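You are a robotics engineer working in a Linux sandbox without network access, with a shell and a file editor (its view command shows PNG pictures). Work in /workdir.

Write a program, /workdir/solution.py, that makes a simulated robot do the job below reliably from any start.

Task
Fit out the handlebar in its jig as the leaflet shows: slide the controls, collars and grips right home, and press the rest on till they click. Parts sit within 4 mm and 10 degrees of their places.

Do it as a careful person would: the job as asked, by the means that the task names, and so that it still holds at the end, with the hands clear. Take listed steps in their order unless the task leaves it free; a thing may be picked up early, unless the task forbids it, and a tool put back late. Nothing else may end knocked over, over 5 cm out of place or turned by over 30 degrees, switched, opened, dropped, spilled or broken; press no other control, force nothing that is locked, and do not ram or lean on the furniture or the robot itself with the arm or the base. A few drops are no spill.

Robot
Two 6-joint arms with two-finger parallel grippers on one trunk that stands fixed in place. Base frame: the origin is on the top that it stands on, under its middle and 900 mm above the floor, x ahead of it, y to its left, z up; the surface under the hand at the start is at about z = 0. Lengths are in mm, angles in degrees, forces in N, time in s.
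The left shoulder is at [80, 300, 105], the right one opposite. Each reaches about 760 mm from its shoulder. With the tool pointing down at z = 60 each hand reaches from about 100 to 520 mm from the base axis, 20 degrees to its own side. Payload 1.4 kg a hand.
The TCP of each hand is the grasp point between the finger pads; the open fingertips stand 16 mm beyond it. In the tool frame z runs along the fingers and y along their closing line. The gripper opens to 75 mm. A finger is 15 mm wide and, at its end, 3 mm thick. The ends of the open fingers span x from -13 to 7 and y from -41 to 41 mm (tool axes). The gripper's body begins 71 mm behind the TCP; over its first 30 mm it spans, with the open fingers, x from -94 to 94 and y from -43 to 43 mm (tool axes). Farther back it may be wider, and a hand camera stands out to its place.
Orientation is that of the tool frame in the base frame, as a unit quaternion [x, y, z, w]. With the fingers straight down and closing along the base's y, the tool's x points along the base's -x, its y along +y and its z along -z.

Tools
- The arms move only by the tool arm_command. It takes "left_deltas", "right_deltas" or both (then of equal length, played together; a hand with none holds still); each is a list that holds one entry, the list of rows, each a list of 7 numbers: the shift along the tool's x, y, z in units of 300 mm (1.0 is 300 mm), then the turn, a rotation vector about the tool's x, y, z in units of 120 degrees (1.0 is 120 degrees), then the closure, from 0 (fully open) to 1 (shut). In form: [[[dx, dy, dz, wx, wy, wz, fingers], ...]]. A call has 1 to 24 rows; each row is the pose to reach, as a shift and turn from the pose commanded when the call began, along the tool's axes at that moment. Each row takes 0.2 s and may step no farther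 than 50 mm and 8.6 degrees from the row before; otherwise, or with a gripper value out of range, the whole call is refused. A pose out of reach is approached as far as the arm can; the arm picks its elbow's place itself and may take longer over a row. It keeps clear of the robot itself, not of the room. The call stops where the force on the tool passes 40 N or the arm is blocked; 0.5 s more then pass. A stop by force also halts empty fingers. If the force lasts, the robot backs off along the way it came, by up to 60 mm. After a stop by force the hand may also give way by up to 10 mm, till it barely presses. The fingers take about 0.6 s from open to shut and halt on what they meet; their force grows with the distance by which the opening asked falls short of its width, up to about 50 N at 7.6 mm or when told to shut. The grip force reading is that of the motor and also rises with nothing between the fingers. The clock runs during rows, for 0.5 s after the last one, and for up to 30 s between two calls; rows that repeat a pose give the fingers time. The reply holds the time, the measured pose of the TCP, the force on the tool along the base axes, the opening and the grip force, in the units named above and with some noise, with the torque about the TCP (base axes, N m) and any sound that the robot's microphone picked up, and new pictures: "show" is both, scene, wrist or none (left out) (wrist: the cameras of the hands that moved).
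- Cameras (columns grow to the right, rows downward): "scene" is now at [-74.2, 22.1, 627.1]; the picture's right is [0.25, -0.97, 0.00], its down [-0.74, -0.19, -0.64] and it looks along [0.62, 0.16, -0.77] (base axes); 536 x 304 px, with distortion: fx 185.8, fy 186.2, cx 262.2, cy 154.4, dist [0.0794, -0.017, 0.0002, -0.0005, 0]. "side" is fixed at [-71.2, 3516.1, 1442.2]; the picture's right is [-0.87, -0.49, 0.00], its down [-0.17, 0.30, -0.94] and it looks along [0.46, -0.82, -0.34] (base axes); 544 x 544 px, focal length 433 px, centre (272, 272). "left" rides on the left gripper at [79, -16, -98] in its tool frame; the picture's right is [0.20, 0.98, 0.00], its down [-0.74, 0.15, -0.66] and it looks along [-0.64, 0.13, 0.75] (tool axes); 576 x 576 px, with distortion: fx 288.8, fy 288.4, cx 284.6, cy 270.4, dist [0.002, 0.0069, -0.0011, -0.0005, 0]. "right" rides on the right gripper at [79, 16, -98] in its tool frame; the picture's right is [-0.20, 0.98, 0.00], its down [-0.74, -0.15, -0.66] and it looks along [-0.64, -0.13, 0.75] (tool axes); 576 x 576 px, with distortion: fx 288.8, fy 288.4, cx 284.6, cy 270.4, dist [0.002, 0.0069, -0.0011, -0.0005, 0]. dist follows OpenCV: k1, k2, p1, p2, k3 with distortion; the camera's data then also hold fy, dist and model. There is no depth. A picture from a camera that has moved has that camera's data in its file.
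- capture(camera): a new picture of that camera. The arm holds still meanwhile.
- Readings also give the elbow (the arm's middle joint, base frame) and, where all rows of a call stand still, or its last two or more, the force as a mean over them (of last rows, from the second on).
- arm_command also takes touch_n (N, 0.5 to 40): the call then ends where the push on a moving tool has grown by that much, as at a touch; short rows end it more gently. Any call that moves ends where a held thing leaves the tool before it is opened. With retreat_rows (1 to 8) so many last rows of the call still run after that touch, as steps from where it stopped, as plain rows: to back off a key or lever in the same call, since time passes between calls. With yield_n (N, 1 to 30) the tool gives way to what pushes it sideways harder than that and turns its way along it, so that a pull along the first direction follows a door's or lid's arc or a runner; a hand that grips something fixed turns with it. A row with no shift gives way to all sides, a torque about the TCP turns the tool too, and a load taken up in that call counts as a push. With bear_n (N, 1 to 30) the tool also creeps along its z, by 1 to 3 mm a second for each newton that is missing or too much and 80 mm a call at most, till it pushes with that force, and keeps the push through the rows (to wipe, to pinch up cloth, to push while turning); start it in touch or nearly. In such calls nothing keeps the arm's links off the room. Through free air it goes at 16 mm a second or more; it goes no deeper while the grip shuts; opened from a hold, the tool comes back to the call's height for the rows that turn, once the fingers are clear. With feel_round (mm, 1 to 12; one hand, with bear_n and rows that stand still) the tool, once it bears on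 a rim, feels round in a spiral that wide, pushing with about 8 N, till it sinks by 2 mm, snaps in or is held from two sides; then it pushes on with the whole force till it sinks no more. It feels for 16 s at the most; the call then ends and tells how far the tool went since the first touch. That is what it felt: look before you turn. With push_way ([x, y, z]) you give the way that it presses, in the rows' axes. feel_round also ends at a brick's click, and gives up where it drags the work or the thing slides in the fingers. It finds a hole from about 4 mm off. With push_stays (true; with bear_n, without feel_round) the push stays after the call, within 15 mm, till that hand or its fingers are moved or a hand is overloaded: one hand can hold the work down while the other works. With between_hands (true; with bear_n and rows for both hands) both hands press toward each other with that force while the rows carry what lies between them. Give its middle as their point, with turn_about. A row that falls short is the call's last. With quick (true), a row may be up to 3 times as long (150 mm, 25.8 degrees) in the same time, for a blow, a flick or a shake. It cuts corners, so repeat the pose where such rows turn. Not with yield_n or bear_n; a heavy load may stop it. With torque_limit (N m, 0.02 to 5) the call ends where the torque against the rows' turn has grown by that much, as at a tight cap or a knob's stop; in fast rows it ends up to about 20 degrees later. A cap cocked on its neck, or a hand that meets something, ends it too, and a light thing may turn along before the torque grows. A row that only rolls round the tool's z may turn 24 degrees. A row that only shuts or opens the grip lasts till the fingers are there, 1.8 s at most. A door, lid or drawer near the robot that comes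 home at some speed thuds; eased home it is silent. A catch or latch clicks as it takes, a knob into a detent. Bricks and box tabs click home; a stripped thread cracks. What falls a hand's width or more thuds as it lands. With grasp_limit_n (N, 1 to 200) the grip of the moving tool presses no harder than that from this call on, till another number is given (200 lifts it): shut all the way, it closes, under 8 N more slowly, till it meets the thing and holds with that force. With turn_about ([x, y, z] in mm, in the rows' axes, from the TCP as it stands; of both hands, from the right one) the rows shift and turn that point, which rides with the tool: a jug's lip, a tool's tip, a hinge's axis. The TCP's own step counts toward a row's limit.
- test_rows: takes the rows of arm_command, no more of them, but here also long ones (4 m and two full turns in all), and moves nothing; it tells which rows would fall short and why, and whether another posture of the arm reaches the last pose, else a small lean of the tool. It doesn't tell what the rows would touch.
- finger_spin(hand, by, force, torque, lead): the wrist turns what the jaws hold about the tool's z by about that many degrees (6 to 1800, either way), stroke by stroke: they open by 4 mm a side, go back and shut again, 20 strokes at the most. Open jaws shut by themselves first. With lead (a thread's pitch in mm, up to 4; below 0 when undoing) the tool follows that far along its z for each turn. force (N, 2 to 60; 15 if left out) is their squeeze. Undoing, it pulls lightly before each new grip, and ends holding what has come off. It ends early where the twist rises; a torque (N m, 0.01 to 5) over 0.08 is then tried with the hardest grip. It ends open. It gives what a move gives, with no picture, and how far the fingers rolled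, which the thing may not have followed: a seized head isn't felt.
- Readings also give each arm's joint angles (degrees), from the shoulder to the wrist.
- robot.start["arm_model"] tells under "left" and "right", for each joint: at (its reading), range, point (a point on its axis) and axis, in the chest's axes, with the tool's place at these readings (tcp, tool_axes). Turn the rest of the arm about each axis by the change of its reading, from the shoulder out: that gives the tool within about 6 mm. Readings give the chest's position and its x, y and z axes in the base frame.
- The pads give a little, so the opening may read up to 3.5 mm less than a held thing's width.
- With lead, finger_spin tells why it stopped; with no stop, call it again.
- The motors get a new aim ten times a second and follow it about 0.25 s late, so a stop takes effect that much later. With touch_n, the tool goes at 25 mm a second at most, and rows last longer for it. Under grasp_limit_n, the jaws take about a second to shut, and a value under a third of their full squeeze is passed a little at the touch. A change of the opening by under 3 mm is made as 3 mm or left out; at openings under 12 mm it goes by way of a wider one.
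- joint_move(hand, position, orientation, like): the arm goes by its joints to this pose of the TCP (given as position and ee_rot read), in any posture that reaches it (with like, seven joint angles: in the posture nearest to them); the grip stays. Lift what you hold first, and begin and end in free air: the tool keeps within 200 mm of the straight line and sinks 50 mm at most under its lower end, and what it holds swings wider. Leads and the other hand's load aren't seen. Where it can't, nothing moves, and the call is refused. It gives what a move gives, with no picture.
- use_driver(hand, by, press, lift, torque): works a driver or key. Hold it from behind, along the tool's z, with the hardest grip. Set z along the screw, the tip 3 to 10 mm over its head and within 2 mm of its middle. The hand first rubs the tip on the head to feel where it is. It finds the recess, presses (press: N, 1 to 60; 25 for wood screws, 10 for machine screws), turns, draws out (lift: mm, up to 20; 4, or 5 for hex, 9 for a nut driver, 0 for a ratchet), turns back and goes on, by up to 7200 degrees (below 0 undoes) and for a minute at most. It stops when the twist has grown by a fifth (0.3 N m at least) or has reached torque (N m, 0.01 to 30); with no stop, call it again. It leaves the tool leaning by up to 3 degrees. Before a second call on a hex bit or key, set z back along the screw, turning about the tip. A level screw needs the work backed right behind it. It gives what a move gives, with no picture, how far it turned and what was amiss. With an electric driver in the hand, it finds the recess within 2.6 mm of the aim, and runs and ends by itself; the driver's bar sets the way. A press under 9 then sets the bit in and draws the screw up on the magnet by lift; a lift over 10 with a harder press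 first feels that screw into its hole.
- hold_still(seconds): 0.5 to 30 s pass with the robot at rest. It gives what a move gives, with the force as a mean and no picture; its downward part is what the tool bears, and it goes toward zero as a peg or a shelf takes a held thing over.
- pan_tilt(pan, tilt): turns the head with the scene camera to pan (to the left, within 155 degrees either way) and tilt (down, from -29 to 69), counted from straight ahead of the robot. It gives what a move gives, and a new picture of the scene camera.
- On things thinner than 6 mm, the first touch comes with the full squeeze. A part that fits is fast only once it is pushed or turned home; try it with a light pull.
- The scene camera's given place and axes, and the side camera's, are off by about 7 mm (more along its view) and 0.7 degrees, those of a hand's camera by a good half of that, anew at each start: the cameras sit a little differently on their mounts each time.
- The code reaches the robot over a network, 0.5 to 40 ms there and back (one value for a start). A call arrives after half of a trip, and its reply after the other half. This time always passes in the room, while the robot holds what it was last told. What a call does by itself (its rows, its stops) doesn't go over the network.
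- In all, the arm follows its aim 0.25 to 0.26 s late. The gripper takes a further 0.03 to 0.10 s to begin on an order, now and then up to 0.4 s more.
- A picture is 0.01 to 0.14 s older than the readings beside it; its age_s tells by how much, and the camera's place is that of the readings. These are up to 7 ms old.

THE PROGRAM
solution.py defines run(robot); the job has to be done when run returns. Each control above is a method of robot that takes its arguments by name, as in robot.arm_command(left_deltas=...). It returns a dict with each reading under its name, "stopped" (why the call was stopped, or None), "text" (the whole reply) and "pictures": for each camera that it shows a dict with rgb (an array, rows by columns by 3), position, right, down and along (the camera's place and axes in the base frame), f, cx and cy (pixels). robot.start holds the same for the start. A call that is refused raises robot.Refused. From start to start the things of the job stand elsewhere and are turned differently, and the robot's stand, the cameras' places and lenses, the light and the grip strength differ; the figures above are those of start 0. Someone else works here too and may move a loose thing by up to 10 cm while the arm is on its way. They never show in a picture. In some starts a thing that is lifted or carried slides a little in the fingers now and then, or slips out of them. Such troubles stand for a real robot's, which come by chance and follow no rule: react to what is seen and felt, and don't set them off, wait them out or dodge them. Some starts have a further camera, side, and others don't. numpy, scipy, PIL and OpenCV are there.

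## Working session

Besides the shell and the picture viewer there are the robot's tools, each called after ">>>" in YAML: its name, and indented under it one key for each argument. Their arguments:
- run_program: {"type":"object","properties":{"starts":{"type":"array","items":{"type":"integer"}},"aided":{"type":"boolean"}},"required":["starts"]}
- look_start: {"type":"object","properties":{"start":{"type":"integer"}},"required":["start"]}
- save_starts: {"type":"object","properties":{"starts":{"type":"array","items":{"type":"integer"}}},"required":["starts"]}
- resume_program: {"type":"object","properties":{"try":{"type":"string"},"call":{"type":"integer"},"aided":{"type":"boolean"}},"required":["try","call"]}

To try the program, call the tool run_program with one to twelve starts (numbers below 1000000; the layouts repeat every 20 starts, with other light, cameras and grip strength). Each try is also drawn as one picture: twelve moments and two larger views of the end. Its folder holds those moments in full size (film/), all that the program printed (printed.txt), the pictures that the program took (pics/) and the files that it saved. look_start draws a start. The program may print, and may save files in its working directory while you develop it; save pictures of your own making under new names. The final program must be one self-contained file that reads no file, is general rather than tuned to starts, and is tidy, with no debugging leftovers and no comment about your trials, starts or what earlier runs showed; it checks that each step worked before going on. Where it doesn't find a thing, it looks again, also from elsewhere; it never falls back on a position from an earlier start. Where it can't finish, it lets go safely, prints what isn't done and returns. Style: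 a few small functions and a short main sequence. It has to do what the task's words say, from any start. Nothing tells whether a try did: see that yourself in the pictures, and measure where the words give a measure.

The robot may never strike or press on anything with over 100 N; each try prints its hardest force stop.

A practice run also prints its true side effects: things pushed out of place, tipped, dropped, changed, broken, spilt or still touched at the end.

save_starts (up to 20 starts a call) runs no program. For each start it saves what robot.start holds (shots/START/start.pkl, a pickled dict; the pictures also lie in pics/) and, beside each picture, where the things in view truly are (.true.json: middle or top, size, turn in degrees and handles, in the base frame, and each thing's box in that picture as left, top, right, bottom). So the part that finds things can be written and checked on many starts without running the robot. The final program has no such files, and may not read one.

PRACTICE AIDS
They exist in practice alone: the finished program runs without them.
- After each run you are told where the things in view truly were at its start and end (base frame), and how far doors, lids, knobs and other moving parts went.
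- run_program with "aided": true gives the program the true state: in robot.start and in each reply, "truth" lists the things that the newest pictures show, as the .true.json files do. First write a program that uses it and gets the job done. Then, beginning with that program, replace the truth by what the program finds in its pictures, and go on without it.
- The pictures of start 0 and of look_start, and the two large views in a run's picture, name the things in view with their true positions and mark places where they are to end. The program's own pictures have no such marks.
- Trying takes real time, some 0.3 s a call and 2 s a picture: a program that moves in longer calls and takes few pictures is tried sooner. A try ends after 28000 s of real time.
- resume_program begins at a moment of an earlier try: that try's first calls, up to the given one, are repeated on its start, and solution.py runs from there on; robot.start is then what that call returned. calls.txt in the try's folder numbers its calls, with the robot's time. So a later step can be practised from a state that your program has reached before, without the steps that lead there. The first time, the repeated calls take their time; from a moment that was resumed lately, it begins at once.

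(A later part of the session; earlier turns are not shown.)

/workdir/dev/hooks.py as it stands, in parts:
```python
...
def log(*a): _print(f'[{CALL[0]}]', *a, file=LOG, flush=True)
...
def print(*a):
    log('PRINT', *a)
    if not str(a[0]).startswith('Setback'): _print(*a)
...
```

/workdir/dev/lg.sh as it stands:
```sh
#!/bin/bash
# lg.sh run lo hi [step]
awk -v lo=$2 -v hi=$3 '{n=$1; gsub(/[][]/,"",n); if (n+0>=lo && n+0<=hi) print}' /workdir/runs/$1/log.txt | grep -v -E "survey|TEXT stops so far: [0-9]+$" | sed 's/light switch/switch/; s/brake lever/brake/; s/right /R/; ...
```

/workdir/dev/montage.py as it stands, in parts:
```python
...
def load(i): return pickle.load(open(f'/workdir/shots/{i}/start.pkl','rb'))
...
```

```bash
cd /workdir && W=165 dev/lg.sh 014_start40 432 660 | grep -v -E "SETBACK in|>> (recover|pick|let_go)|TEXT joint" | sed 's/the force on the tool passed.*commande//'
```

```text
[433] seen display q 76 rel [122.3 86.1 -94.3 0.2 -0. 0.1] tcp [-2.4 9.3 55.4] f [-0.3 -1.1 2.2] op 65.8 d [-0.3 2. 0.4] -90 t 0
[435] TEXT arm_c the Lforearm leant on something, up to 4 N F [-0.1, -0.4, 1.8] [-0.1, 0.6, -1.8]
[436] seen display q 60 rel [122.4 86.8 -94.1 0.6 -0. 0.2] tcp [3. 7.2 25. ] f [-0.6 0.7 2. ] op 65.8 d [-0.4 1.2 0.3] -90 t 0
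[438] seen display q 62 rel [120.8 85.3 -94.2 0.7 0. 0.1] tcp [2.3 8.7 23.6] f [-0.1 0.4 1.3] op 65.8 d [1.2 2.8 0.3] -90 t 0
[440] seen display q 67 rel [121.6 85. -93.7 0.5 -0. -0. ] tcp [0.1 8.1 22. ] f [-0.3 -0.6 1.4] op 65.8 d [0.4 3. -0.1] -90 t 0
[443] held display q 71 69 rel [120.6 86.1 -65.9 -0. 0.5 0.2] tcp [0.2 8.7 22.3] f [0.6 0.4 -2.6] op 49.1 d [0.3 2.9 -0.9] -90 t 1
[445] held display q j63 68 67 rel [4.4 2. 24.6 0.4 0.2 0.5] tcp [0.3 8.8 22.3] f [2.5 -1.2 0.6] op 49.1 d [0.6 2. -0.5] -90 t 1
[445] >> insert
[447] held display q j59 63 64 rel [-3.1 -3.7 14.1 -3.9 3.4 -0.8] tcp [0.4 8.6 22.3] f [2.7 -2.8 1.6] op 49.1 d [0.7 1.2 -0.9] -91 t 5
[449] held display q j58 59 60 rel [-2.1 -1.5 13.3 -3.5 3.5 0.1] tcp [0.3 8.6 22.3] f [-0.1 -0.1 0.1] op 49.1 d [0.7 1. -0.1] -90 t 6
[453] held display q j56 59 61 rel [-0.2 -0.2 1.9 -3.3 0.4 0. ] tcp [0.3 6.8 22.6] f [1.2 -2.1 3.8] op 49.1 d [0.1 0.8 -0.7] -90 t 1
[453] >> press
[459] TEXT arm_c stopped in row 3 (Lhand): d F [0.2, 2.0, 7.4] [-0
[464] seen display q j66 82 rel [0.1 0.4 2.1 -1.3 0.1 0.1] tcp [-0.5 10.8 59.5] f [-2.5 0.4 -2.9] op 57.1 d [-0.1 -0.6 -0.9] -90 t 0
[464] PRINT Setback: the display is not home.
[467] PLAN display Lt 1007.7 lean 10 [0, 0] 39.8
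[469] seen display q j72 87 rel [0.2 -0.3 1.8 -0.1 0.3 0. ] tcp [-0.6 -0.2 57.4] f [0.8 0.1 0.9] op 56.2 d [-0.3 0.3 -0.7] -90 t 0
[472] seen display q j69 83 rel [0.5 -0.1 2. -0. 0.1 0.1] tcp [-2.2 -0.1 22.6] f [2.6 -1.8 1.5] op 56.2 d [-0.5 0.1 -0.9] -90 t 0
[474] held display q j70 83 82 rel [0.3 -0.2 2.1 0.1 0.2 0.1] tcp [-2.1 0.1 22.5] f [1.2 -2.2 1.5] op 39.0 d [-0.3 0.2 -1. ] -90 t 0
[474] >> press
[480] TEXT arm_c stopped in row 3 (Lhand): d F [-0.1, -0.7, 7.4] [
[485] seen display q j67 86 rel [0.2 -0.3 1.6 -0.1 0.2 -0.4] tcp [-5.2 0.8 59.5] f [-1.7 2.1 -2.3] op 47.0 d [-0.2 0.3 -0.5] -90 t 0
[485] PRINT Setback: the display is not home.
[488] PLAN display Lt 1040.5 lean 10 [0, 0] 39.8
[490] seen display q j67 85 rel [0.2 -0.2 1.7 -0.1 0.1 -0.4] tcp [-2.8 -1.7 54.3] f [1.7 -3.4 1.5] op 56.0 d [-0.2 0.2 -0.5] -90 t 0
[492] seen display q j69 85 rel [0.1 -0.3 2. 0. 0.1 -0.3] tcp [-2.7 -0.5 22.7] f [1.5 -3.1 1.7] op 56.0 d [-0.1 0.3 -0.9] -90 t 0
[494] held display q j71 83 83 rel [0.3 0.2 2.2 0.2 0.2 0.2] tcp [-2.3 0.1 22.3] f [1.8 -3.1 1.4] op 39.0 d [-0.3 0.8 -1.1] -90 t 0
[494] >> press
[500] TEXT arm_c stopped in row 3 (Lhand): d F [-0.1, -0.7, 6.9] [
[505] seen display q j71 86 rel [0.2 0. 1.9 -0.2 0.3 -0.2] tcp [-3.2 1.4 61. ] f [-1.4 2.6 -2.4] op 47.0 d [-0.3 0.9 -0.8] -90 t 0
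[505] PRINT Setback: the display is not home.
[508] PLAN display Lt 1069.3 lean 10 [0, 0] 39.8
[510] seen display q j70 86 rel [0.3 0.2 2. -0.1 0.3 -0.2] tcp [-1.8 -1.7 54. ] f [1.1 -0.7 1.2] op 56.2 d [-0.4 0.8 -0.8] -90 t 0
[512] seen display q j70 82 rel [0.3 -0.1 2.2 0.1 0.2 -0.2] tcp [-3.4 -1. 22.8] f [2.5 -2.7 1.7] op 56.2 d [-0.3 1.1 -1.1] -90 t 0
[514] held display q j71 84 84 rel [0. -0.2 2.1 0.2 0.4 0. ] tcp [-3.5 0.1 22.8] f [0.9 -2.8 1.1] op 39.0 d [-0.1 0.3 -1. ] -90 t 0
[514] >> press
[520] TEXT arm_c stopped in row 3 (Lhand): d F [-0.3, 0.1, 1.1] [-
[525] seen display q j67 86 rel [0.3 0.1 2.2 0.2 0.2 0. ] tcp [-7.1 0.1 58.1] f [-1.6 2.4 -2. ] op 47.0 d [-0.3 0.9 -1.1] -90 t 0
[525] PRINT Setback: the display is not home.
[528] PLAN display Lt 1098.0 lean 10 [0, 0] 39.8
[530] seen display q j70 87 rel [0.1 0. 2.2 -0.1 0.3 0. ] tcp [-3. -0.9 53.1] f [2. -2.1 0.6] op 56.0 d [-0.2 1. -1.1] -90 t 0
[533] seen display q j66 83 rel [0.3 0.1 2.2 0.1 0. 0.1] tcp [-1.3 -1.7 23.8] f [2.8 -3.8 1.8] op 56.0 d [-0.3 0.9 -1.1] -90 t 0
[535] held display q j72 82 82 rel [0.3 -0.1 2.4 0.3 0.2 0.2] tcp [-1.1 0.1 23.7] f [1.9 -3.5 1.7] op 39.0 d [-0.3 0.2 -1.3] -90 t 0
[535] >> press
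[538] TEXT arm_c heard: snap F [1.6, -1.8, 19.1] [0.1, -0.2, 0.2]
[542] seen display q j69 87 rel [0.2 -0. 0.5 0.2 0.2 0.1] tcp [-5.1 3. 63.3] f [-2.8 2.7 -1.9] op 47.0 d [-0.2 0.1 -0.4] -90 t 0
[543] PLAN cover Rt 1123.4 lean 30 [0, 0] 53.8
[545] seen cover q 92 rel [55.5 -345.7 -93.3 -0.1 -0.6 0.1] tcp [-12.9 -4.3 56.1] f [-0.6 -1.1 2.1] op 69.4 d [-3.4 0.7 0.1] -90 t 0
[548] seen cover q 93 rel [55.7 -346.1 -93.2 0. -0.7 -0.1] tcp [-11.3 -3.4 22.8] f [0.6 -1.1 1.2] op 69.4 d [-3.6 1.1 -0.1] -90 t 0
[550] seen cover q 91 rel [55.9 -346.5 -93.2 0.1 -0.6 -0.1] tcp [-11.7 -3.3 20.9] f [1.2 1.4 1.8] op 69.4 d [-3.8 1.5 -0. ] -90 t 0
[552] seen cover q 92 rel [55.5 -346.8 -93.3 -0.1 -0.6 -0.1] tcp [-11. -3.4 22.2] f [0.4 -0.2 0. ] op 69.4 d [-3.4 1.8 0. ] -90 t 0
[555] held cover q 88 87 rel [52.2 -351.1 -64. -0.6 0.7 0.2] tcp [-11.4 0.4 22.3] f [0. 0.5 -1.3] op 53.3 d [-3.3 1. -0.2] -90 t 1
[557] held cover q j59 90 91 rel [-0.5 0.4 19.7 -0.7 1.6 -0.4] tcp [-11.1 0.4 22.2] f [0.3 1.5 1.7] op 53.3 d [-0.7 0.5 0.1] -90 t 2
[557] >> insert
[559] held cover q j61 92 90 rel [-1. -2.6 5.7 1.4 2.8 -0.1] tcp [-10.6 0.2 22. ] f [0.8 4.2 5.1] op 53.3 d [0.6 -0.2 1.1] -90 t 3
[561] held cover q j57 89 88 rel [-0.2 -2.6 6.2 1.6 3.1 -0.4] tcp [-10.6 0.2 22. ] f [-0.6 2. 3.3] op 53.3 d [-0.3 -0.1 1.5] -90 t 4
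[563] held cover q j59 90 90 rel [0.5 -3.5 5.7 1.7 3.4 -0.1] tcp [-10.5 0.2 21.9] f [-1.3 0.2 1.4] op 53.3 d [0. 0.7 1.1] -90 t 4
[565] held cover q j60 90 90 rel [0.8 -3.3 6. 1.6 3.5 -0. ] tcp [-10.5 0.2 21.9] f [-1. -0.4 -0.6] op 53.3 d [-0.3 0.5 0.8] -90 t 4
[569] held cover q j57 91 92 rel [1.8 -2.9 3. -0.4 -0.1 -0.6] tcp [-10.5 0.3 22. ] f [0.1 -2.4 6.8] op 53.3 d [-0.8 1.8 1.8] -90 t 0
[569] >> press
[574] TEXT arm_c stopped in row 4 (Rhand): the arm was blocked; the commanded pose is now the measured one F [-0.4, -0.2, 0.1] [-1.2, -2.9, 2.9]
[577] TEXT arm_c stopped in row 2 (Rhand): the arm was blocked; the commanded pose is now the measured one F [0.4, 0.2, 0.0] [-2.3, -1.7, 1.3]
[578] PRINT Setback: the hand was stopped.
[580] held cover q j59 94 94 rel [0.6 -1.8 3.9 1.7 0.1 -1.3] tcp [-10.5 0.3 22. ] f [-0.7 3.7 3.5] op 53.3 d [0.4 0. 0.8] -91 t 1
[583] held cover q j56 88 88 rel [1.7 -1.9 25. 0.7 -0. 0. ] tcp [-10.7 0.4 22.1] f [-0.6 1. 2. ] op 53.3 d [-0.7 1. 0.8] -90 t 1
[583] >> insert
[585] held cover q j62 92 91 rel [-0.1 -5.9 13.2 2.7 -1.7 -0.1] tcp [-10.8 0.4 22.2] f [1.3 2.6 3.2] op 53.3 d [-0.7 0.3 0.6] -90 t 3
[587] held cover q j52 91 91 rel [-1.7 -2.9 11.4 3.3 -2.3 -0.3] tcp [-10.8 0.4 22.2] f [0.7 -0.7 -0.5] op 53.3 d [-0.9 1.4 1.3] -90 t 4
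[591] held cover q j63 92 92 rel [0.9 0.8 0.9 0.3 -0.3 0. ] tcp [-10.6 0.3 22. ] f [-0.9 -1.5 1.3] op 53.3 d [0.1 0.2 0.9] -90 t 0
[591] >> press
[595] TEXT arm_c heard: snap F [-0.5, 0.5, 0.2] [1.2, 2.7, 25.6]
[599] seen cover q j64 91 rel [0.4 0.2 -0.2 0.2 -0.3 0.1] tcp [-16.3 0.5 57.5] f [-1.1 -3.8 -2.3] op 60.5 d [-0.4 0.8 1. ] -90 t 0
[599] PLAN key Rt 1238.7 lean 20 [30, 30] 13.6
[601] seen key q 89 rel [151.8 -243.4 -94.1 0. -0.1 0.8] tcp [-9.4 -2.7 56.3] f [-1.1 -0.2 1. ] op 29.4 d [-1.8 0.4 0.8] -90 t 0
[604] seen key q 81 rel [151.8 -244.9 -94.4 0.1 -0. -0. ] tcp [-4.3 -2.7 24.4] f [-0.2 0.5 1.4] op 29.4 d [-1.8 1.9 1.1] -90 t 0
[607] held key q 81 74 rel [153.8 -244.4 -64. 0.3 -0.3 -0. ] tcp [-4.6 -2.5 24.2] f [0.6 0.3 -1.7] op 13.0 d [-1.7 1.4 0.7] -90 t 0
[609] held key q j74 74 70 rel [-1.9 -1.5 31.3 0.8 -0.5 0.2] tcp [-4.7 -2.6 24.4] f [0.8 1.3 1.2] op 13.0 d [-0.1 0.6 0.4] -90 t 1
[609] >> insert
[611] held key q j71 85 76 rel [0.5 -0.5 12. 5.3 -4.9 0. ] tcp [-4.7 -2.6 24.5] f [1.3 3.2 0.9] op 13.0 d [-0.9 0.1 0.9] -90 t 7
[613] held key q j72 78 76 rel [2.2 0.1 13.4 5.3 -5.7 -0.2] tcp [-4.7 -2.6 24.4] f [0.4 0.8 -0.1] op 13.0 d [-0.5 0.6 0.4] -90 t 8
[615] held key q j71 86 80 rel [2.4 1.7 14.3 5.6 -5.8 -0.1] tcp [-4.7 -2.6 24.3] f [-1. 1. 0.6] op 13.0 d [-0.7 -0.1 0.6] -90 t 8
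[619] held key q j63 58 43 rel [0.5 -0.4 0.4 -0.3 -0.4 0. ] tcp [-4.8 -2.4 24.3] f [1.6 2.1 4.1] op 13.0 d [-1.4 0.3 1.3] -90 t 1
[619] >> press
[621] TEXT arm_c heard: snap F [1.4, 0.2, 0.2] [-0.8, -0.9, 11.9]
[625] seen key q j67 87 rel [-0.1 -0.1 0.8 0.7 -1.7 0.2] tcp [-6. -3.6 63.4] f [-0.4 -4.6 -2.8] op 21.0 d [0.3 0.1 -0.1] -90 t 0
[626] PLAN lamp Lt 1301.4 lean 10 [-91, -90] 32
[628] seen lamp q 86 rel [62.7 194.5 -77.7 -0. -0.2 0.2] tcp [-3.6 8.2 42.9] f [-3.1 0.4 -1.4] op 47.0 d [-0.7 3.5 0.7] -90 t 0
[631] seen lamp q 83 rel [62.9 194.7 -77.6 -0.2 -0.1 -0.1] tcp [-0.9 2.9 10.8] f [0.3 0.4 1.9] op 47.0 d [-0.9 3.4 0.7] -90 t 0
[634] held lamp q 86 87 rel [61.2 196.9 -52. -0.8 0.5 0. ] tcp [0.7 2.5 10.6] f [-0.8 -0.1 -2.9] op 32.3 d [-1.2 1.1 -0.8] -90 t 0
[636] held lamp q j63 85 86 rel [1.5 2.1 21.8 -0. 0.8 0.5] tcp [0.8 2.3 10.5] f [-2.9 2.3 -2.7] op 32.3 d [0.5 0.9 0.3] -90 t 1
[636] >> insert
[638] held lamp q j58 86 85 rel [0.1 -3.4 13.4 5.2 -5.2 0.1] tcp [0.7 2.4 10.6] f [2. -1.8 0. ] op 32.3 d [0.9 1.4 -0.4] -90 t 8
[640] held lamp q j59 90 90 rel [0.4 -2.7 12.7 5.5 -5.1 0.1] tcp [0.7 2.4 10.6] f [0.5 -0.5 -0.8] op 32.3 d [0.5 1.7 0.3] -90 t 9
[642] held lamp q j58 87 85 rel [-0.1 -0.4 12.2 6. -5.1 0. ] tcp [0.7 2.3 10.6] f [1.3 0.1 0.5] op 32.2 d [1. 1.4 0.8] -90 t 9
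[646] held lamp q j46 j48 79 82 rel [-0.9 -2.3 1.2 -0. -0.2 -0.5] tcp [0.8 2.1 10.4] f [0.9 0. 5.2] op 32.2 d [1.9 2.3 -0.1] -90 t 2
[646] >> press
[648] TEXT arm_c heard: snap F [-0.1, 1.4, 13.4] [-0.1, -0.1, -0.3]
[652] seen lamp q j56 87 rel [0.3 -1.4 0. 1. 0.3 0. ] tcp [-0.4 6.8 47.2] f [-3.2 2. -3.3] op 39.0 d [-0.3 2.4 1.1] -90 t 0
[653] PLAN Rsignal right t 1359.6 lean 20 [90, 90] 19.2
[655] seen Rsignal q 80 rel [71.1 -169. -77.6 0. -0. 0.4] tcp [-0.3 -7.7 57.5] f [-4.2 -1.6 -1.5] op 35.0 d [0.1 0. 0.8] -90 t 0
[658] seen Rsignal q 72 rel [71. -169.9 -77.6 0. -0. -0. ] tcp [0.9 -3.2 27.6] f [-0.2 0. 1.2] op 35.0 d [0.2 0.9 0.8] -90 t 0
[660] seen Rsignal q 72 rel [72.1 -171.4 -77.7 0. -0. -0. ] tcp [0.2 -3.8 26.4] f [-0.6 0.7 1.8] op 35.0 d [-0.9 2.4 0.9] -90 t 0
```

```bash
cd /workdir && W=165 dev/lg.sh 014_start34 412 482 | grep -v -E "SETBACK in|>> (recover|pick|let_go)|TEXT joint"; echo; W=165 dev/lg.sh 014_start35 450 492 | grep -v -E "SETBACK in|>> (recover|pick|let_go)|TEXT joint"; grep -h "leant" runs/014*/log.txt | sed 's/ F .*//; s/^\[[0-9]*\] TEXT arm_c//' | sort | uniq -c
```

```text
[412] seen lamp q j57 89 rel [0. -0.8 0.9 0.6 0.3 0.2] tcp [-1.2 4.6 53.2] f [-3.8 2.3 -2.6] op 39.2 d [-0. 0.8 0.2] -90 t 0
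[413] PLAN Rsignal right t 883.1 lean 10 [90, 90] 19.2
[415] seen Rsignal q 76 rel [70.4 -169.5 -77. -0. 0. -0.9] tcp [0.9 -0. 59.8] f [-3.7 -1.6 -1.3] op 35.4 d [0.8 -0.5 0.2] -90 t 0
[417] TEXT arm_c the Rforearm leant on something, up to 5 N F [0.4, -0.7, 0.3] [-0.8, -0.9, 0.8]
[418] seen Rsignal q 78 rel [69.9 -170.5 -77.1 0. -0. -0.2] tcp [1.4 0.9 27.7] f [-0.8 -0.9 2.2] op 35.4 d [1.3 0.5 0.3] -90 t 0
[420] seen Rsignal q 74 rel [71.1 -172.5 -77.2 0. -0. -0.2] tcp [-0.3 -0.5 26.2] f [0.3 0.4 1.2] op 35.4 d [0.2 2.6 0.4] -90 t 0
[423] held Rsignal q 78 88 rel [69.9 -173.2 -47.3 -0.3 0.4 -0.1] tcp [-0.3 -0.5 25.7] f [-0.8 0.4 -2.1] op 18.5 d [0.2 2.2 -1.5] -90 t 1
[425] held Rsignal q j55 58 100 rel [-1. -3. 30.8 6.6 -0.1 1.8] tcp [0.7 4.2 20.9] f [-1.5 -4.1 -1.3] op 18.5 d [0.2 4.3 -4.2] -89 t 0
[425] >> insert
[427] held Rsignal q j57 97 92 rel [1.8 1.8 11.6 5.6 -5.4 -0.1] tcp [0.8 4.5 20.9] f [2.7 3.3 1.3] op 18.5 d [1.5 4.3 -3.9] -92 t 6
[431] held Rsignal q j57 92 94 rel [-0.4 -2.4 5.7 -0.3 -0.4 0.1] tcp [0.7 4.5 20.8] f [0.3 0.2 4.9] op 18.5 d [0.6 3.4 -4.4] -91 t 7
[431] >> insert
[433] held Rsignal q j54 94 94 rel [-2.3 -0.2 13.2 5.7 5.5 -0.2] tcp [0.7 4.7 20.5] f [0.5 1.3 -1.5] op 18.5 d [-0.5 4.3 -3.5] -91 t 5
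[435] held Rsignal q j52 92 92 rel [-2.1 1.1 13.5 6. 5.5 -0.2] tcp [0.7 4.8 20.3] f [-0.4 0.3 0.1] op 18.5 d [0.2 4. -3.8] -91 t 5
[439] held Rsignal q j60 90 94 rel [0.1 -2.6 6.1 -0.3 -0.5 0. ] tcp [0.7 4.8 20.3] f [-0.7 0.2 5. ] op 18.5 d [1.2 3.6 -4.9] -91 t 7
[439] >> insert
[441] held Rsignal q j62 89 94 rel [2.1 -3.4 13.8 -4. -6.8 -0.1] tcp [0.9 4.8 20.4] f [-0.9 -0.9 -1.3] op 18.5 d [1.4 3.6 -5.1] -92 t 13
[443] held Rsignal q j63 92 86 rel [1.6 -0.4 13.3 -3.7 -7. 0.2] tcp [0.9 4.8 20.4] f [1.3 2.2 1.3] op 18.5 d [0.9 3.7 -4.7] -92 t 13
[445] held Rsignal q j59 92 97 rel [1.9 0.1 15.4 -3.4 -7. 0.3] tcp [0.9 4.7 20.5] f [1. 2.8 2.3] op 18.5 d [0.6 4.2 -4.8] -92 t 13
[447] held Rsignal q j62 92 86 rel [2.2 -2. 12.1 -4. -6.9 0.4] tcp [0.9 4.7 20.5] f [1.5 0.6 0.9] op 18.5 d [1.4 3.3 -4.4] -92 t 13
[451] held Rsignal q j59 92 94 rel [-0.4 -2.5 5.9 -0.4 -0.7 0.1] tcp [0.8 4.7 20.4] f [1.6 1. 7.1] op 18.5 d [0.8 3.4 -4.7] -92 t 7
[451] >> insert
[453] held Rsignal q j57 92 94 rel [-0.7 -2.5 10.1 0.5 0. 0.2] tcp [0.7 4.9 20.2] f [1.1 0.6 -1.5] op 18.5 d [-0.1 4.6 -5.8] -91 t 6
[455] held Rsignal q j53 89 89 rel [0.7 0.8 12.8 1.7 -0.1 0.2] tcp [0.9 4.9 20.2] f [2.4 3.1 1.7] op 18.5 d [0.5 4.6 -4.5] -91 t 5
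[457] held Rsignal q j58 92 94 rel [-0. 0.1 12.1 1.5 0.1 0. ] tcp [0.9 5. 20.2] f [0.2 0.5 -0.3] op 18.5 d [0.2 4.2 -4.8] -91 t 5
[459] held Rsignal q j54 89 94 rel [-0.2 0.2 11.9 1.6 0.1 0.1] tcp [0.9 5. 20.1] f [0. -1. -0.6] op 18.5 d [0.3 4.1 -4.7] -91 t 5
[464] held Rsignal q j58 86 94 rel [7.2 4.1 10.2 1.7 -2.1 0.3] tcp [1. 4.9 20.3] f [-0.3 -0.6 6.2] op 18.5 d [1.4 4.3 -4.8] -91 t 6
[464] >> insert
[466] held Rsignal q j59 94 89 rel [2.3 3. 15.5 5.8 -5.5 -0.2] tcp [1. 4.9 20. ] f [3.3 3.1 2.1] op 18.5 d [0.9 5.1 -3.9] -92 t 6
[468] held Rsignal q j55 92 94 rel [1.6 1.8 12.8 5.6 -5.6 -0.1] tcp [0.9 5. 20. ] f [-0.7 -1.2 -1. ] op 18.5 d [0.7 5.3 -4.1] -92 t 6
[472] held Rsignal q j52 92 94 rel [-0.5 -2.9 6.4 -0.1 -0.5 -0. ] tcp [0.8 5. 20.1] f [-0.8 -2.1 4.5] op 18.5 d [0.8 3.9 -5.1] -91 t 7
[472] >> insert
[474] held Rsignal q j47 j52 95 94 rel [-2.2 -1.8 12.4 5.6 5.9 -0.9] tcp [0.8 5.1 19.9] f [1.4 0.9 -1. ] op 18.5 d [0.3 5.9 -4.7] -91 t 5
[476] held Rsignal q j50 97 92 rel [-1.3 1.5 12.8 6.2 5.3 -0.2] tcp [0.8 5.2 19.8] f [0.1 -1.9 -1.6] op 18.5 d [-0.5 6.7 -4.1] -90 t 5
[480] held Rsignal q j61 79 94 rel [7.7 -3.5 10.3 -0.2 -2.8 0.8] tcp [1. 4.9 20.1] f [0.3 0.7 7.1] op 18.5 d [2. 3.5 -4.9] -91 t 7
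[480] PRINT Setback: the Rsignal does not go on.
[482] held Rsignal q j58 81 92 rel [7.8 -3.6 10.6 -0.2 -2.9 0.8] tcp [1. 4.7 20.4] f [0.9 2.4 1.6] op 18.5 d [0.9 3.5 -5.3] -91 t 7

[450] PLAN Rsignal right t 970.8 lean 20 [90, 90] 19.2
[452] seen Rsignal q 71 rel [71.2 -166.7 -77. 0. -0. -1.1] tcp [1.1 -11.2 58.3] f [-3.7 -1. -0.1] op 35.6 d [-0. -3.3 0.2] -90 t 0
[455] seen Rsignal q 68 rel [71.4 -167.9 -77.3 0. -0. -0.1] tcp [2. -2.6 29.3] f [0. -0.7 2.4] op 35.6 d [-0.2 -2.1 0.5] -90 t 0
[457] seen Rsignal q 70 rel [71.6 -169.3 -77. 0.1 0. -0.1] tcp [1.7 -2. 28.1] f [-0.4 1.1 1.3] op 35.6 d [-0.4 -0.7 0.2] -90 t 0
[459] seen Rsignal q 70 rel [72.4 -168.9 -76.8 -0. -0. -0.1] tcp [-0.5 -3.4 26.6] f [0.5 0.4 -0.2] op 35.6 d [-1.2 -1.1 0. ] -90 t 0
[462] held Rsignal q 76 100 rel [67.4 -171.4 -46.2 4.4 0.7 -0.2] tcp [-0.1 -0.9 25.4] f [-1.1 0.5 -2.9] op 18.4 d [-1.4 0.2 -1.3] -90 t 1
[464] held Rsignal q j54 69 87 rel [1. -2.1 23.1 -0.4 -0.1 0.5] tcp [-0.2 -0.5 24.9] f [-3.1 -4.1 -3.2] op 18.4 d [-0.8 0.1 0.1] -90 t 5
[464] >> insert
[466] held Rsignal q j52 77 85 rel [2.8 -0.1 16. 5.5 -5.9 -0.2] tcp [0.1 0. 24.4] f [2.9 2.3 2.2] op 18.4 d [-0.5 1.2 -0.3] -91 t 6
[468] held Rsignal q j58 67 79 rel [1.9 0.8 13.3 5.5 -5.6 -0.4] tcp [0.1 0.5 24. ] f [1.7 1.2 0. ] op 18.4 d [-0.6 1.3 -1.6] -91 t 5
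[470] held Rsignal q j54 86 88 rel [2.2 1. 14.5 5.6 -5.6 -0.3] tcp [0.3 1.1 23.5] f [0.6 0. -0.3] op 18.4 d [0.1 3. -1.8] -90 t 6
[474] held Rsignal q j56 78 88 rel [0.2 -1.7 4.2 -0.3 -0.6 -0. ] tcp [0.3 1.5 23.2] f [0.2 1. 5.6] op 18.4 d [0.1 1.6 -1.9] -90 t 5
[474] >> insert
[476] held Rsignal q j60 75 74 rel [1.2 -4.7 14.8 -5.9 -5.5 -0.2] tcp [0.6 1.9 22.9] f [-3.6 -3.8 -2.1] op 18.4 d [0.1 2.5 -2.1] -91 t 12
[478] held Rsignal q j62 80 72 rel [1.8 -2.3 14. -5.8 -5.6 0. ] tcp [0.6 2.2 22.6] f [0.8 1.3 0.7] op 18.4 d [0.5 3.2 -2.3] -91 t 12
[482] held Rsignal q j49 j61 82 93 rel [-0.3 -2.5 5.1 0.6 -1. -0.4] tcp [0.5 2.4 22.4] f [2.5 0.2 5.6] op 18.4 d [0.7 3.6 -2.8] -90 t 5
[482] >> insert
[484] held Rsignal q j63 77 76 rel [0.9 -3.4 14.6 -5.7 -5.3 -0.1] tcp [0.7 2.6 22.3] f [-3.1 -5.3 -2.7] op 18.4 d [0.3 4.3 -3.9] -90 t 13
[486] held Rsignal q j59 76 76 rel [1.8 -1.3 14.9 -5.5 -5.6 0. ] tcp [0.7 2.7 22.2] f [1.5 2.1 0.3] op 18.4 d [0.5 5.3 -4.2] -90 t 13
[490] held Rsignal q j60 84 93 rel [0.1 -2.7 5.2 -0.6 -0.9 0.2] tcp [0.6 2.7 22.2] f [0.3 -0.7 5.8] op 18.4 d [0.3 3.6 -2.9] -90 t 6
[490] >> insert
[492] held Rsignal q j58 82 88 rel [-4. -0.2 15.1 -3.5 4.2 0.2] tcp [0.5 2.9 22.1] f [-4.3 -4.1 -3. ] op 18.4 d [-0.6 4.5 -3.5] -89 t 10
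      1  the left forearm leant on something, up to 4 N
      1  the right forearm leant on something, up to 4 N
      3  the right forearm leant on something, up to 5 N
      1  the right forearm leant on something, up to 7 N
```

```bash
cd /workdir && grep -n -E "^(KEY|SIGNAL) " dev/src_v2/b_things.py dev/src_v1/b_things.py; export OMP_NUM_THREADS=1 OPENBLAS_NUM_THREADS=1; python - <<'E'
import pickle,numpy as np,glob
from scipy.spatial.transform import Rotation
np.set_printoptions(precision=1,suppress=True,linewidth=200)
J=[0,1,3,4,5,6]; f=lambda v:' '.join('%5.1f'%x for x in v)
for d in sorted(glob.glob('runs/01[024]*/rec.pkl')):
    rec=pickle.load(open(d,'rb'))['rec']
    for i,(n,k,r) in enumerate(rec):
        for l in r['text'].split('\n'):
            if 'leant' in l or ('stopped in' in l and 'passed' in l and '014_start32' in d):
                side='left' if 'left' in l else 'right'; R=Rotation.from_quat(r[side+'_ee_rot']).as_matrix()
                print(d[5:16],i+1,l[:48],'p',f(r[side+'_position']),'from',f(rec[i-1][2][side+'_position']),'z',R[:,2].round(2),'x',R[:,0].round(2),'q',f(np.array(r[side+'_joint angles'])[J]))
E
```

```text
dev/src_v2/b_things.py:71:KEY = Shape(lathe([(0, 0), (6.9, 0), (6.9, 13.4), (5.5, 14.8), (0, 14.8)]))
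dev/src_v2/b_things.py:74:SIGNAL = Shape(lathe(dome(9.7, 5.9, 16.7, 23.1)), lathe([(0, 0), (6.3, 0), (6.3, 5.9)]))
dev/src_v1/b_things.py:47:KEY = Shape(lathe([(0, 0), (6.9, 0), (6.9, 13.4), (5.5, 14.8), (0, 14.8)]))
dev/src_v1/b_things.py:50:SIGNAL = Shape(lathe(dome(9.7, 5.5, 16.9, 23.1)), lathe([(0, 0), (7, 0), (7, 5.5)]))
012_start20 251 the right forearm leant on something, up to 4 N p 387.3 -156.9  30.2 from 390.8 -159.0  52.7 z [-0.1  0.5 -0.9] x [-0.  -0.9 -0.5] q  16.8  19.8 103.2  51.9  61.5 -71.3
012_start25 210 the right forearm leant on something, up to 5 N p 392.7 -144.2  38.0 from 394.4 -144.3  54.9 z [ 0.   0.4 -0.9] x [ 0.1 -0.9 -0.4] q  22.1  17.5 103.7  48.8  69.7 -69.2
012_start27 27 the left forearm leant on something, up to 5 N p 373.6 166.5  33.8 from 374.4 164.4  36.6 z [-0.  -0.5 -0.9] x [ 0.   0.9 -0.5] q  15.3  13.6 110.9  47.9  60.1 -73.8
012_start27 121 the right forearm leant on something, up to 5 N p 385.0 -147.7  36.0 from 388.6 -146.0  52.4 z [ 0.   0.3 -0.9] x [-0.1 -0.9 -0.3] q  22.6  17.5 103.8  49.4  71.5 -62.2
012_start29 208 the right forearm leant on something, up to 5 N p 390.5 -139.6  41.3 from 393.2 -136.8  58.4 z [ 0.1  0.4 -0.9] x [ 0.1 -0.9 -0.4] q  22.8  15.8 105.4  46.8  69.6 -67.7
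012_start31 27 the left forearm leant on something, up to 5 N p 384.4 157.5  36.2 from 384.8 156.4  39.8 z [ 0.  -0.2 -1. ] x [ 0.   1.  -0.2] q  25.5  19.9 100.4  54.8  80.2 -64.8
014_start32 393 stopped in row 24 (left hand): the force on the  p 255.6  81.7 118.2 from 262.1  87.4 204.9 z [ 0.5 -0.  -0.8] x [-0.8  0.  -0.5] q  56.5  -7.6 114.6  53.5 116.1  50.5
014_start32 402 stopped in row 13 (left hand): the force on the  p 249.6  81.3 121.4 from 246.1  83.2 160.2 z [ 0.3 -0.  -0.9] x [-0.9  0.  -0.3] q  50.7  -3.2 107.9  61.0 104.1  48.6
014_start34 417 the right forearm leant on something, up to 5 N p 389.1 -139.3  39.0 from 390.6 -143.1  69.5 z [ 0.   0.2 -1. ] x [-0.  -1.  -0.2] q  28.0  22.6  96.0  56.2  81.2 -61.0
014_start34 811 the right forearm leant on something, up to 5 N p 391.4 -136.2  52.6 from 390.1 -136.4  65.8 z [ 0.  0. -1.] x [-0. -1. -0.] q  31.6  26.8  87.7  64.3  89.0 -57.2
014_start34 819 the right forearm leant on something, up to 7 N p 390.4 -138.0  41.7 from 390.6 -139.6  54.4 z [ 0. -0. -1.] x [-0. -1.  0.] q  32.0  27.9  88.8  63.1  90.3 -57.1
014_start35 813 the right forearm leant on something, up to 5 N p 397.8 -134.4  57.6 from 395.1 -132.0  70.5 z [-0.   0.2 -1. ] x [ 0.  -1.  -0.2] q  27.4  24.9  88.2  63.4  79.4 -64.9
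014_start35 821 the right forearm leant on something, up to 4 N p 396.4 -137.1  45.8 from 393.6 -139.8  56.8 z [ 0.   0.1 -1. ] x [ 0.  -1.  -0.1] q  28.5  24.1  92.4  59.0  82.6 -63.5
014_start40 435 the left forearm leant on something, up to 4 N p 379.1 165.1  36.4 from 375.4 164.7  65.4 z [ 0.  -0.5 -0.9] x [-0.1  0.9 -0.5] q  15.9  12.7 111.3  45.1  62.0 -67.6
```

```bash
cd /workdir && for s in 33 37 42; do W=165 dev/lg.sh 014_start$s 230 400 | grep -v -E "SETBACK in|>> (recover|pick|let_go|thread)|TEXT joint" | awk '/PLAN Lend/{p=1} p' | tail -n +4 | head -24; echo; done
```

```text
[305] held Lend cap q 76 81 rel [-7.3 77. -34.2 1.5 0.1 1.1] tcp [0. 3.1 13.2] f [0. -0.4 -2.3] op 30.9 d [-0.7 -1. 1.1] -175 t 90
[307] held Lend cap q 78 79 rel [0.2 24.4 1.2 0.3 -0.1 -0.5] tcp [-0.1 3.4 13.3] f [-2.8 0.9 -1.7] op 30.9 d [-1.2 1.6 0.8] 126 t 91
[309] held Lend cap q 82 82 rel [-0. 11.9 0.7 0.1 0.1 -0.3] tcp [-0.1 3.4 13.3] f [1.4 0.3 1.3] op 30.9 d [-1. 1.1 1.3] 115 t 92
[311] held Lend cap q 79 77 rel [-0.3 0.7 -1.3 0.5 -0. -0.4] tcp [-0.1 3.6 13.5] f [-0.6 0.1 -1.6] op 30.9 d [-0.7 1.3 1.3] 122 t 91
[311] >> press
[318] TEXT arm_c heard: snap F [-0.2, 19.3, -0.7] [-1.3, -21.2, -0.3]
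[321] TEXT arm_c stopped in row 4 (Lhand): the arm was blocked (hand on something outside); the commanded pose is now the measured one F [0.8, 1.4, -1.8] [0.5, -1.2,
[324] TEXT arm_c stopped in row 12 (Rhand): the arm was blocked (hand on something outside); the commanded pose is now the measured one F [0.2, 1.5, -1.6] [1.0, -0.9
[327] TEXT arm_c stopped in row 9 (Lhand): the arm was blocked (hand on something outside); the commanded pose is now the measured one F [-0.6, 1.8, -0.9] [0.4, -2.2
[330] PRINT Setback: the end caps have not clicked.
[332] held Rend cap q 81 80 rel [2.5 0.2 -0.4 -0.1 -0.2 -0. ] tcp [-0.1 7.2 10.7] f [0.6 2. -2.9] op 30.7 d [-0.5 0.8 0.4] -3 t 90
[334] held Lend cap q 78 78 rel [-0.5 0.8 -1. 0.4 0.4 0. ] tcp [-0.1 3.8 13.6] f [-0.9 -0.1 -2.7] op 30.9 d [-1.5 0.3 1. ] 101 t 92
[334] >> press
[344] TEXT arm_c stopped in row 4 (Lhand): the arm was blocked (hand on something outside); the commanded pose is now the measured one F [-0.5, 1.8, -3.1] [-0.1, -0.
[347] TEXT arm_c stopped in row 12 (Rhand): the arm was blocked (hand on something outside); the commanded pose is now the measured one F [-0.8, 2.5, -2.2] [0.5, -0.
[350] TEXT arm_c stopped in row 9 (Lhand): the arm was blocked (hand on something outside); the commanded pose is now the measured one F [-1.5, 0.6, -2.4] [0.4, -1.5
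[353] PRINT Setback: the end caps have not clicked.
[355] held Rend cap q 77 85 rel [1.3 0.1 -1.2 -0.1 0.1 0. ] tcp [-0. 7. 10.7] f [0.6 0.7 -0.3] op 30.7 d [0.7 0.9 1.2] 0 t 90
[357] held Lend cap q 76 82 rel [0.2 -0.2 -1.4 0.2 0. -0.2] tcp [-0.1 3.8 13.6] f [0.8 0.5 1.5] op 30.9 d [-1.2 1.2 2.4] 109 t 92
[357] >> press
[367] TEXT arm_c stopped in row 4 (Lhand): the arm was blocked (hand on something outside); the commanded pose is now the measured one F [-0.6, 1.5, -1.6] [1.4, -1.7
[370] TEXT arm_c stopped in row 12 (Rhand): the arm was blocked; the commanded pose is now the measured one F [-0.5, 1.5, -2.7] [0.6, -2.1, -2.7]
[373] TEXT arm_c stopped in row 9 (Lhand): the arm was blocked (hand on something outside); the commanded pose is now the measured one F [-1.6, 2.2, 0.2] [0.5, 0.2, 
[376] PRINT Setback: the end caps have not clicked.

[284] seen Lend cap q 76 rel [-11.3 78.5 -65.5 0.4 -0. 1.5] tcp [0.3 2.8 11.4] f [3.1 -0.6 -0.2] op 47.5 d [1.4 -2.4 -0.5] 179 t 90
[287] held Lend cap q 82 85 rel [-12.4 78.1 -34.7 1.7 -0. 1.2] tcp [-0.2 3.1 11.9] f [0. -0.8 -1.7] op 31.0 d [-0.6 -2. -0.3] 171 t 90
[289] held Lend cap q 82 79 rel [-0.5 24.6 0.2 0.4 -0.2 -0.1] tcp [-0.2 3.3 11.9] f [-2.2 0.5 -1.8] op 31.0 d [-0.5 0.5 1.8] 118 t 91
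[291] held Lend cap q 84 82 rel [1.9 11.2 0.2 -0.2 -0.4 -0. ] tcp [-0.2 3.3 11.9] f [-1.4 1.3 -0.7] op 31.0 d [-0.9 0.8 1.8] 113 t 92
[293] held Lend cap q 83 82 rel [-0.2 12.1 -0.3 -0.1 -0.1 -0.1] tcp [-0.2 3.2 11.8] f [0.1 0. 0.4] op 31.0 d [-0.8 -0.1 1.3] 103 t 92
[295] held Lend cap q 85 82 rel [0.8 3.4 -1. 0.9 0.1 -0.1] tcp [-0.3 3.3 11.9] f [0.1 3.6 -0.7] op 31.0 d [-0.8 1.7 1.9] 108 t 91
[297] held Lend cap q 80 80 rel [-0. 12. 0.2 -0.1 0.1 0. ] tcp [-0.2 3.3 11.9] f [1.8 -0.9 -1.3] op 31.0 d [-1. -1. 0.8] 96 t 92
[299] held Lend cap q 83 85 rel [0.7 3.5 -0.8 0.9 -0.1 0.3] tcp [-0.2 3.4 12. ] f [-0.1 2.9 -1.8] op 31.0 d [-0.7 1.5 1.8] 102 t 91
[301] held Lend cap q 87 85 rel [-0.5 11.5 1.5 0.1 0.1 -0.2] tcp [-0.2 3.4 11.9] f [-0.1 -0.9 -1.7] op 31.0 d [-1.5 -0.5 0.5] 91 t 92
[303] held Lend cap q 82 83 rel [-0.9 6. 1.5 1.2 0.3 0.3] tcp [-0.2 3.4 12. ] f [0. 2. -0.3] op 31.0 d [-1.1 1. 1.5] 75 t 90
[305] held Lend cap q 83 84 rel [2.1 11.8 -1.2 0.1 -0.5 0.1] tcp [-0.2 3.4 12. ] f [2.1 -1. 1.9] op 31.0 d [-1.1 -0.8 1.2] 107 t 92
[307] held Lend cap q 86 85 rel [0.3 12.6 -1.4 -0.3 -0.1 0.2] tcp [-0.2 3.2 11.8] f [-0.6 -0.8 -0.9] op 31.0 d [-1.3 -0.6 1.4] 91 t 92
[309] held Lend cap q 81 82 rel [0.9 1. -1.5 0.1 -0.1 0.1] tcp [-0.2 3.3 11.9] f [0.9 2.2 -1.5] op 31.0 d [-0.9 1. 1.5] 92 t 92
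[309] >> press
[318] TEXT arm_c heard: snap | stopped in row 6 (Rhand): the arm was blocked (hand on something outside); the commanded pose is now the measur F [0.9, 2.9, -1.7] [0.
[321] TEXT arm_c stopped in row 9 (Lhand): the arm was blocked (hand on something outside); the commanded pose is now the measured one F [1.2, 2.7, -0.6] [1.0, -0.7,
[324] TEXT arm_c stopped in row 11 (Rhand): the arm was blocked; the commanded pose is now the measured one F [0.7, 3.1, -1.5] [0.5, -1.0, -2.4]
[327] TEXT arm_c stopped in row 9 (Lhand): the arm was blocked (hand on something outside); the commanded pose is now the measured one F [0.8, 2.7, -0.1] [-0.5, -1.3
[330] PRINT Setback: the end caps have not clicked.
[332] held Rend cap q 86 87 rel [-0.3 -0.1 -1.1 -0.1 0.2 0.2] tcp [0.1 6.7 9.4] f [2. 0.8 -0.3] op 30.6 d [-0.7 0.1 1.1] -10 t 90
[334] held Lend cap q 85 84 rel [0.6 0.7 -0.5 0.1 -0.1 -0.2] tcp [-0.1 3.4 12. ] f [0.5 0.7 -4.8] op 31.0 d [-0.6 0.3 1.5] 94 t 92
[334] >> press
[343] TEXT arm_c stopped in row 6 (Rhand): the arm was blocked; the commanded pose is now the measured one F [-0.3, 2.8, -1.4] [1.4, -0.9, -1.1]
[346] TEXT arm_c stopped in row 9 (Lhand): the arm was blocked (hand on something outside); the commanded pose is now the measured one F [0.4, 3.6, 0.0] [0.7, -1.6, 

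[327] held Lend cap q 81 88 rel [-11.5 78.9 -36.9 1. 0.3 1.5] tcp [-0.2 2.8 13.4] f [0.3 -2.2 -3. ] op 31.0 d [0.5 -0.9 0.8] 3 t 90
[329] held Lend cap q 87 87 rel [-2.6 25. -0.8 0.2 0.3 -0.1] tcp [-0.3 3.1 13.5] f [-2.7 0.1 -2.4] op 31.0 d [-0.4 2. 1.8] 76 t 91
[331] held Lend cap q 90 87 rel [-0.4 10.7 -0.9 -0. 0.4 -0.2] tcp [-0.3 3.3 13.6] f [-1.5 0.8 -1.2] op 31.0 d [-0.6 1.3 1.9] 69 t 92
[333] held Lend cap q 87 86 rel [0. 4.3 -1.5 1.1 0.2 -0.3] tcp [-0.3 3.4 13.7] f [0.5 2.1 -0.4] op 31.0 d [-1. 2.7 1.4] 60 t 90
[335] held Lend cap q 86 86 rel [0.2 11.3 -0.4 -0.2 0.1 -0.5] tcp [-0.3 3.4 13.7] f [-0.3 -0.4 -1.6] op 31.0 d [-0.2 0.7 1.4] 83 t 92
[337] held Lend cap q 86 86 rel [0.3 4.2 -1.3 1.1 0.3 -0.3] tcp [-0.3 3.5 13.7] f [1.5 2.5 -0.6] op 31.0 d [-0.3 1.9 1.3] 45 t 90
[339] held Lend cap q 84 84 rel [-0.2 12. 0.6 -0.1 0. -0.4] tcp [-0.3 3.5 13.8] f [-0.1 -0.9 -2.3] op 31.0 d [-0.8 1. 1.4] 85 t 92
[341] held Lend cap q 81 88 rel [-0.6 5.5 1.6 1.4 -0.1 -0. ] tcp [-0.3 3.5 13.7] f [-0.2 1.5 -0.4] op 31.0 d [-0.4 2.5 1.4] -65 t 90
[343] held Lend cap q 88 87 rel [0.6 12.1 -1.1 -0.3 -0.4 -0.2] tcp [-0.2 3.4 13.6] f [0.2 -1.5 2.6] op 31.0 d [-0.6 0.9 1.1] 92 t 92
[345] held Lend cap q 86 84 rel [0.7 0.9 -2.5 0.1 -0.1 -0.3] tcp [-0.3 3.5 13.7] f [-0.1 1. -1.2] op 31.0 d [-0.7 2.1 1.5] 79 t 91
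[345] >> press
[350] TEXT arm_c heard: snap F [-0.1, 15.7, -3.4] [-0.3, -17.1, -2.8]
[354] TEXT arm_c stopped in row 6 (Rhand): the arm was blocked; the commanded pose is now the measured one F [-0.1, 1.8, -1.4] [0.7, -1.4, -2.3]
[357] TEXT arm_c stopped in row 9 (Lhand): the arm was blocked (hand on something outside); the commanded pose is now the measured one F [-0.3, 1.9, 0.0] [0.2, -1.5,
[360] TEXT arm_c stopped in row 12 (Rhand): the arm was blocked (hand on something outside); the commanded pose is now the measured one F [-0.9, 2.6, -3.2] [0.2, -1.
[363] TEXT arm_c stopped in row 9 (Lhand): the arm was blocked (hand on something outside); the commanded pose is now the measured one F [0.2, 1.7, -3.2] [0.9, -0.5,
[366] PRINT Setback: the end caps have not clicked.
[368] held Rend cap q 78 70 rel [-0.3 2.5 -0.1 0.1 -0.1 0.8] tcp [0.3 7.9 11.3] f [0.6 -0.4 -5.2] op 30.6 d [0.3 -0.5 2.1] -25 t 89
[370] held Lend cap q 81 81 rel [0.1 0.8 -2.6 0.2 0.1 -0.2] tcp [-0.3 3.6 13.8] f [1.6 -0.2 -3.4] op 31.0 d [-0.1 1.2 1.6] 77 t 91
[370] >> press
[379] TEXT arm_c stopped in row 6 (Rhand): the arm was blocked (hand on something outside); the commanded pose is now the measured one F [-1.2, 1.8, -3.0] [1.2, -1.4
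[382] TEXT arm_c stopped in row 9 (Lhand): the arm was blocked (hand on something outside); the commanded pose is now the measured one F [0.7, 2.6, -3.0] [0.7, -0.6,
[385] TEXT arm_c stopped in row 11 (Rhand): the arm was blocked (hand on something outside); the commanded pose is now the measured one F [0.3, 0.7, -2.8] [0.2, -0.5
[388] TEXT arm_c stopped in row 9 (Lhand): the arm was blocked (hand on something outside); the commanded pose is now the measured one F [-1.6, 2.3, -2.4] [0.5, -0.4
```

```bash
cd /workdir && python - <<'E'
import re,glob,collections
T=collections.defaultdict(list)
for s in range(32,44):
    seen=set()
    for l in open(f'runs/014_start{s}/log.txt'):
        m=re.match(r'\[(\d+)\] found (.*) \[(.*)\] (-?\d+)',l)
        if m and m[2] not in seen: seen.add(m[2]); x,y=map(float,m[3].split()); T[m[2]].append('%3.0f,%3.0f,%4s'%(x,y,m[4]))
        if 'MISSING' in l: print(s,l.strip())
for k,v in T.items(): print('%-13s'%k,'|'.join(v))
E
grep -h "PLAN.*cap" runs/014_start3[2-9]/log.txt runs/014_start4?/log.txt | cut -c1-80 | uniq -f6 | head -30
```

```text
40 [20] MISSING brake lever
light switch   -1, -0,  -1| -1,  0,  -2| -0,  0,  -3| -1,  0,  -1| -2, -1,  -1| -1,  0,  -3| -1, -0,   0| -1,  1,  -4| -1,  0,  -3| -1,  1,  -4| -1,  1,  -4| -2,  1,  -6
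bell           -1,  0,   2| -1,  0,  -1| -0,  0,   0| -1,  0,   3| -2,  0,   2| -1,  0,   0| -0, -0,   1| -1,  0,   0|  0,  0,   1| -1,  0,   1| -1,  0,   4| -2,  0,   4
throttle       -2,  2,  -2| -2,  1,  -2| -0, -0,   0| -1,  0,  -1| -1,  1,   0| -1,  1,   1| -1,  1,   0| -1,  3,  -1| -1,  1,   1| -1,  1,   0| -1,  1,  -1| -2,  7,  -5
right collar   -0,  0,   0| -1,  0,   1| -0, -0,   1| -0, -0,   2| -1,  0,  -2|  0,  0,   0|  0,  0,   1| -0,  2,   0| -1, -0,  -1| -0,  1,   0| -0,  1,   4|  0,  3,   1
left collar    -1,  1,   0| -0, -1,  -3| -1, -0,  -1| -2, -1,  -1| -2, -1,  -1| -1, -4,   3| -1,  2,  -8| -2, -1,   3| -2, -3, -23| -1, -0,   0| -1,  1,   8| -1, -1,   0
right grip     -1,  1,   1| -0,  1,   0|  1, -1,   0| -0,  0,   0| -1,  2,   1|  0,  1,   0| -0,  1,   0| -1,  4,   0| -1,  1,   0| -1,  2,   1| -0,  1,   0| -7,  8,   1
left grip       1,  0,   1| -0,  0,   0|  2,  1,   0| -1, -1,   0|  1,  0,  -1| -2, -1,   0|  1, -1,   0| -0,  0,   1|  0, -0,   1| -0,  0,   0|  1, -0,   0|  0, -1,   1
right end cap  -1,  1,  -5|  0, -0,   7| -0, -2,   0| -0,  0,  -3| -1,  1,   3| -3,  3,  -8| 25,-23,  96| -0,  2,  -6|  0, -0,  -6|  4,  4, -76| -0,  0,   4| 14, -9, -65
left end cap    0,  0,  -4| -1,  0,   1|  0,  0,  -3| -0, -0,   0| -1, -1,   1|  0,  0,  -3| -0, -1,  -2| -2, -1,   1| -1, -0,   1| -1, -0,   0| -0,  1,   0| -1, -1,   0
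display        -1,  0,   0| -2,  0,   0| -1,  0,   0| -2, -0,   0| -3,  0,   0| -2,  0,   0| -1, -0,   0| -2, -0,   0| -2,  0,   0| -2, -0,   0| -2, -0,  -1| -2, -0,   0
cover           0,  0,   0|  0,  0,   0|  0, -1,   0|  0, -1,   0|  0, -0,   0|  0,  0,   0|  0,  0,   0|  0,  3,   1|  0, -0,   0|  0,  0,   0|  0,  1,   0| -1,  3,   1
key             0,  0,  15|  0,  0, -15|  0, -0, -15|  0, -0, -15|  0,  0,  30| -0,  1, -15|  0,  1,  15| -0,  2, -15|  1, -0,  75| -0,  1, -30|  0,  0,   0| -2,  6,  15
right signal    0,  0,   0| -0,  0,   0|  0, -0,  15|  1, -0,   0|  0,  0,   0|  1, -0,   0|  1,  0,  75| -1,  2,   1|  1,  0,  59|  0,  0,  15| -0,  1,  46| -3, -1, -15
left signal     1,  1, -15|  0,  1, -30|  0, -1,  -1|  0, -0,  30|  0, -0,  44|  1,  1, -15|  1,  0,   0| -1,  3, -60|  0, -0, -15|  0,  1,   0|  1,  1,  15| -4,  3, -90
brake lever    -0, -0,   0|  0,  0,   0| -0, -0,   0| -0, -0,   0|  1, -0,   0|  1, -0,   0| -2, -1,   0| -2, -0,  -2| -0, -1,   0| -5, -1,  -1|  0, -0,   1|  0, -0,   0
lamp           -3,  1,   1| -2,  0,   0| -0,  0,   1| -2,  0,  -1| -3, -0,  -1| -2,  0,  -1| -2,  0,   1| -2,  0,   2| -1, -0,  -1| -2, -0,   0| -2,  0,   0| -1, -0,  -1
[272] PLAN right end cap right t 602.6 lean 30 yaw [85, 90] 31.4
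[290] PLAN left end cap left t 636.0 lean 10 yaw [-94, -90] 31.4
[279] PLAN right end cap right t 598.5 lean 30 yaw [97, 90] 31.4
[297] PLAN left end cap left t 631.8 lean 10 yaw [-89, -90] 31.4
[241] PLAN right end cap right t 521.0 lean 30 yaw [90, 90] 31.4
[257] PLAN left end cap left t 548.8 lean 10 yaw [-93, -90] 31.4
[258] PLAN right end cap right t 565.9 lean 30 yaw [87, 90] 31.4
[278] PLAN left end cap left t 605.1 lean 10 yaw [-90, -90] 31.4
[258] PLAN right end cap right t 568.5 lean 30 yaw [82, 90] 31.4
[278] PLAN left end cap left t 609.9 lean 10 yaw [-93, -90] 31.4
[290] PLAN right end cap right t 632.9 lean 30 yaw [84, 90] 31.4
[310] PLAN left end cap left t 671.3 lean 10 yaw [-89, -90] 31.4
[375] PLAN right end cap right t 820.9 lean 30 yaw [84, 90] 31.4
[399] PLAN left end cap left t 872.0 lean 20 yaw [-89, -90] 31.4
[262] PLAN right end cap right t 581.3 lean 30 yaw [14, 90] 31.4
[277] PLAN right end cap right t 604.0 lean 30 yaw [94, 90] 31.4
[319] PLAN left end cap left t 693.9 lean 10 yaw [-90, -90] 31.4
[264] PLAN right end cap right t 576.2 lean 30 yaw [25, 90] 31.4
```

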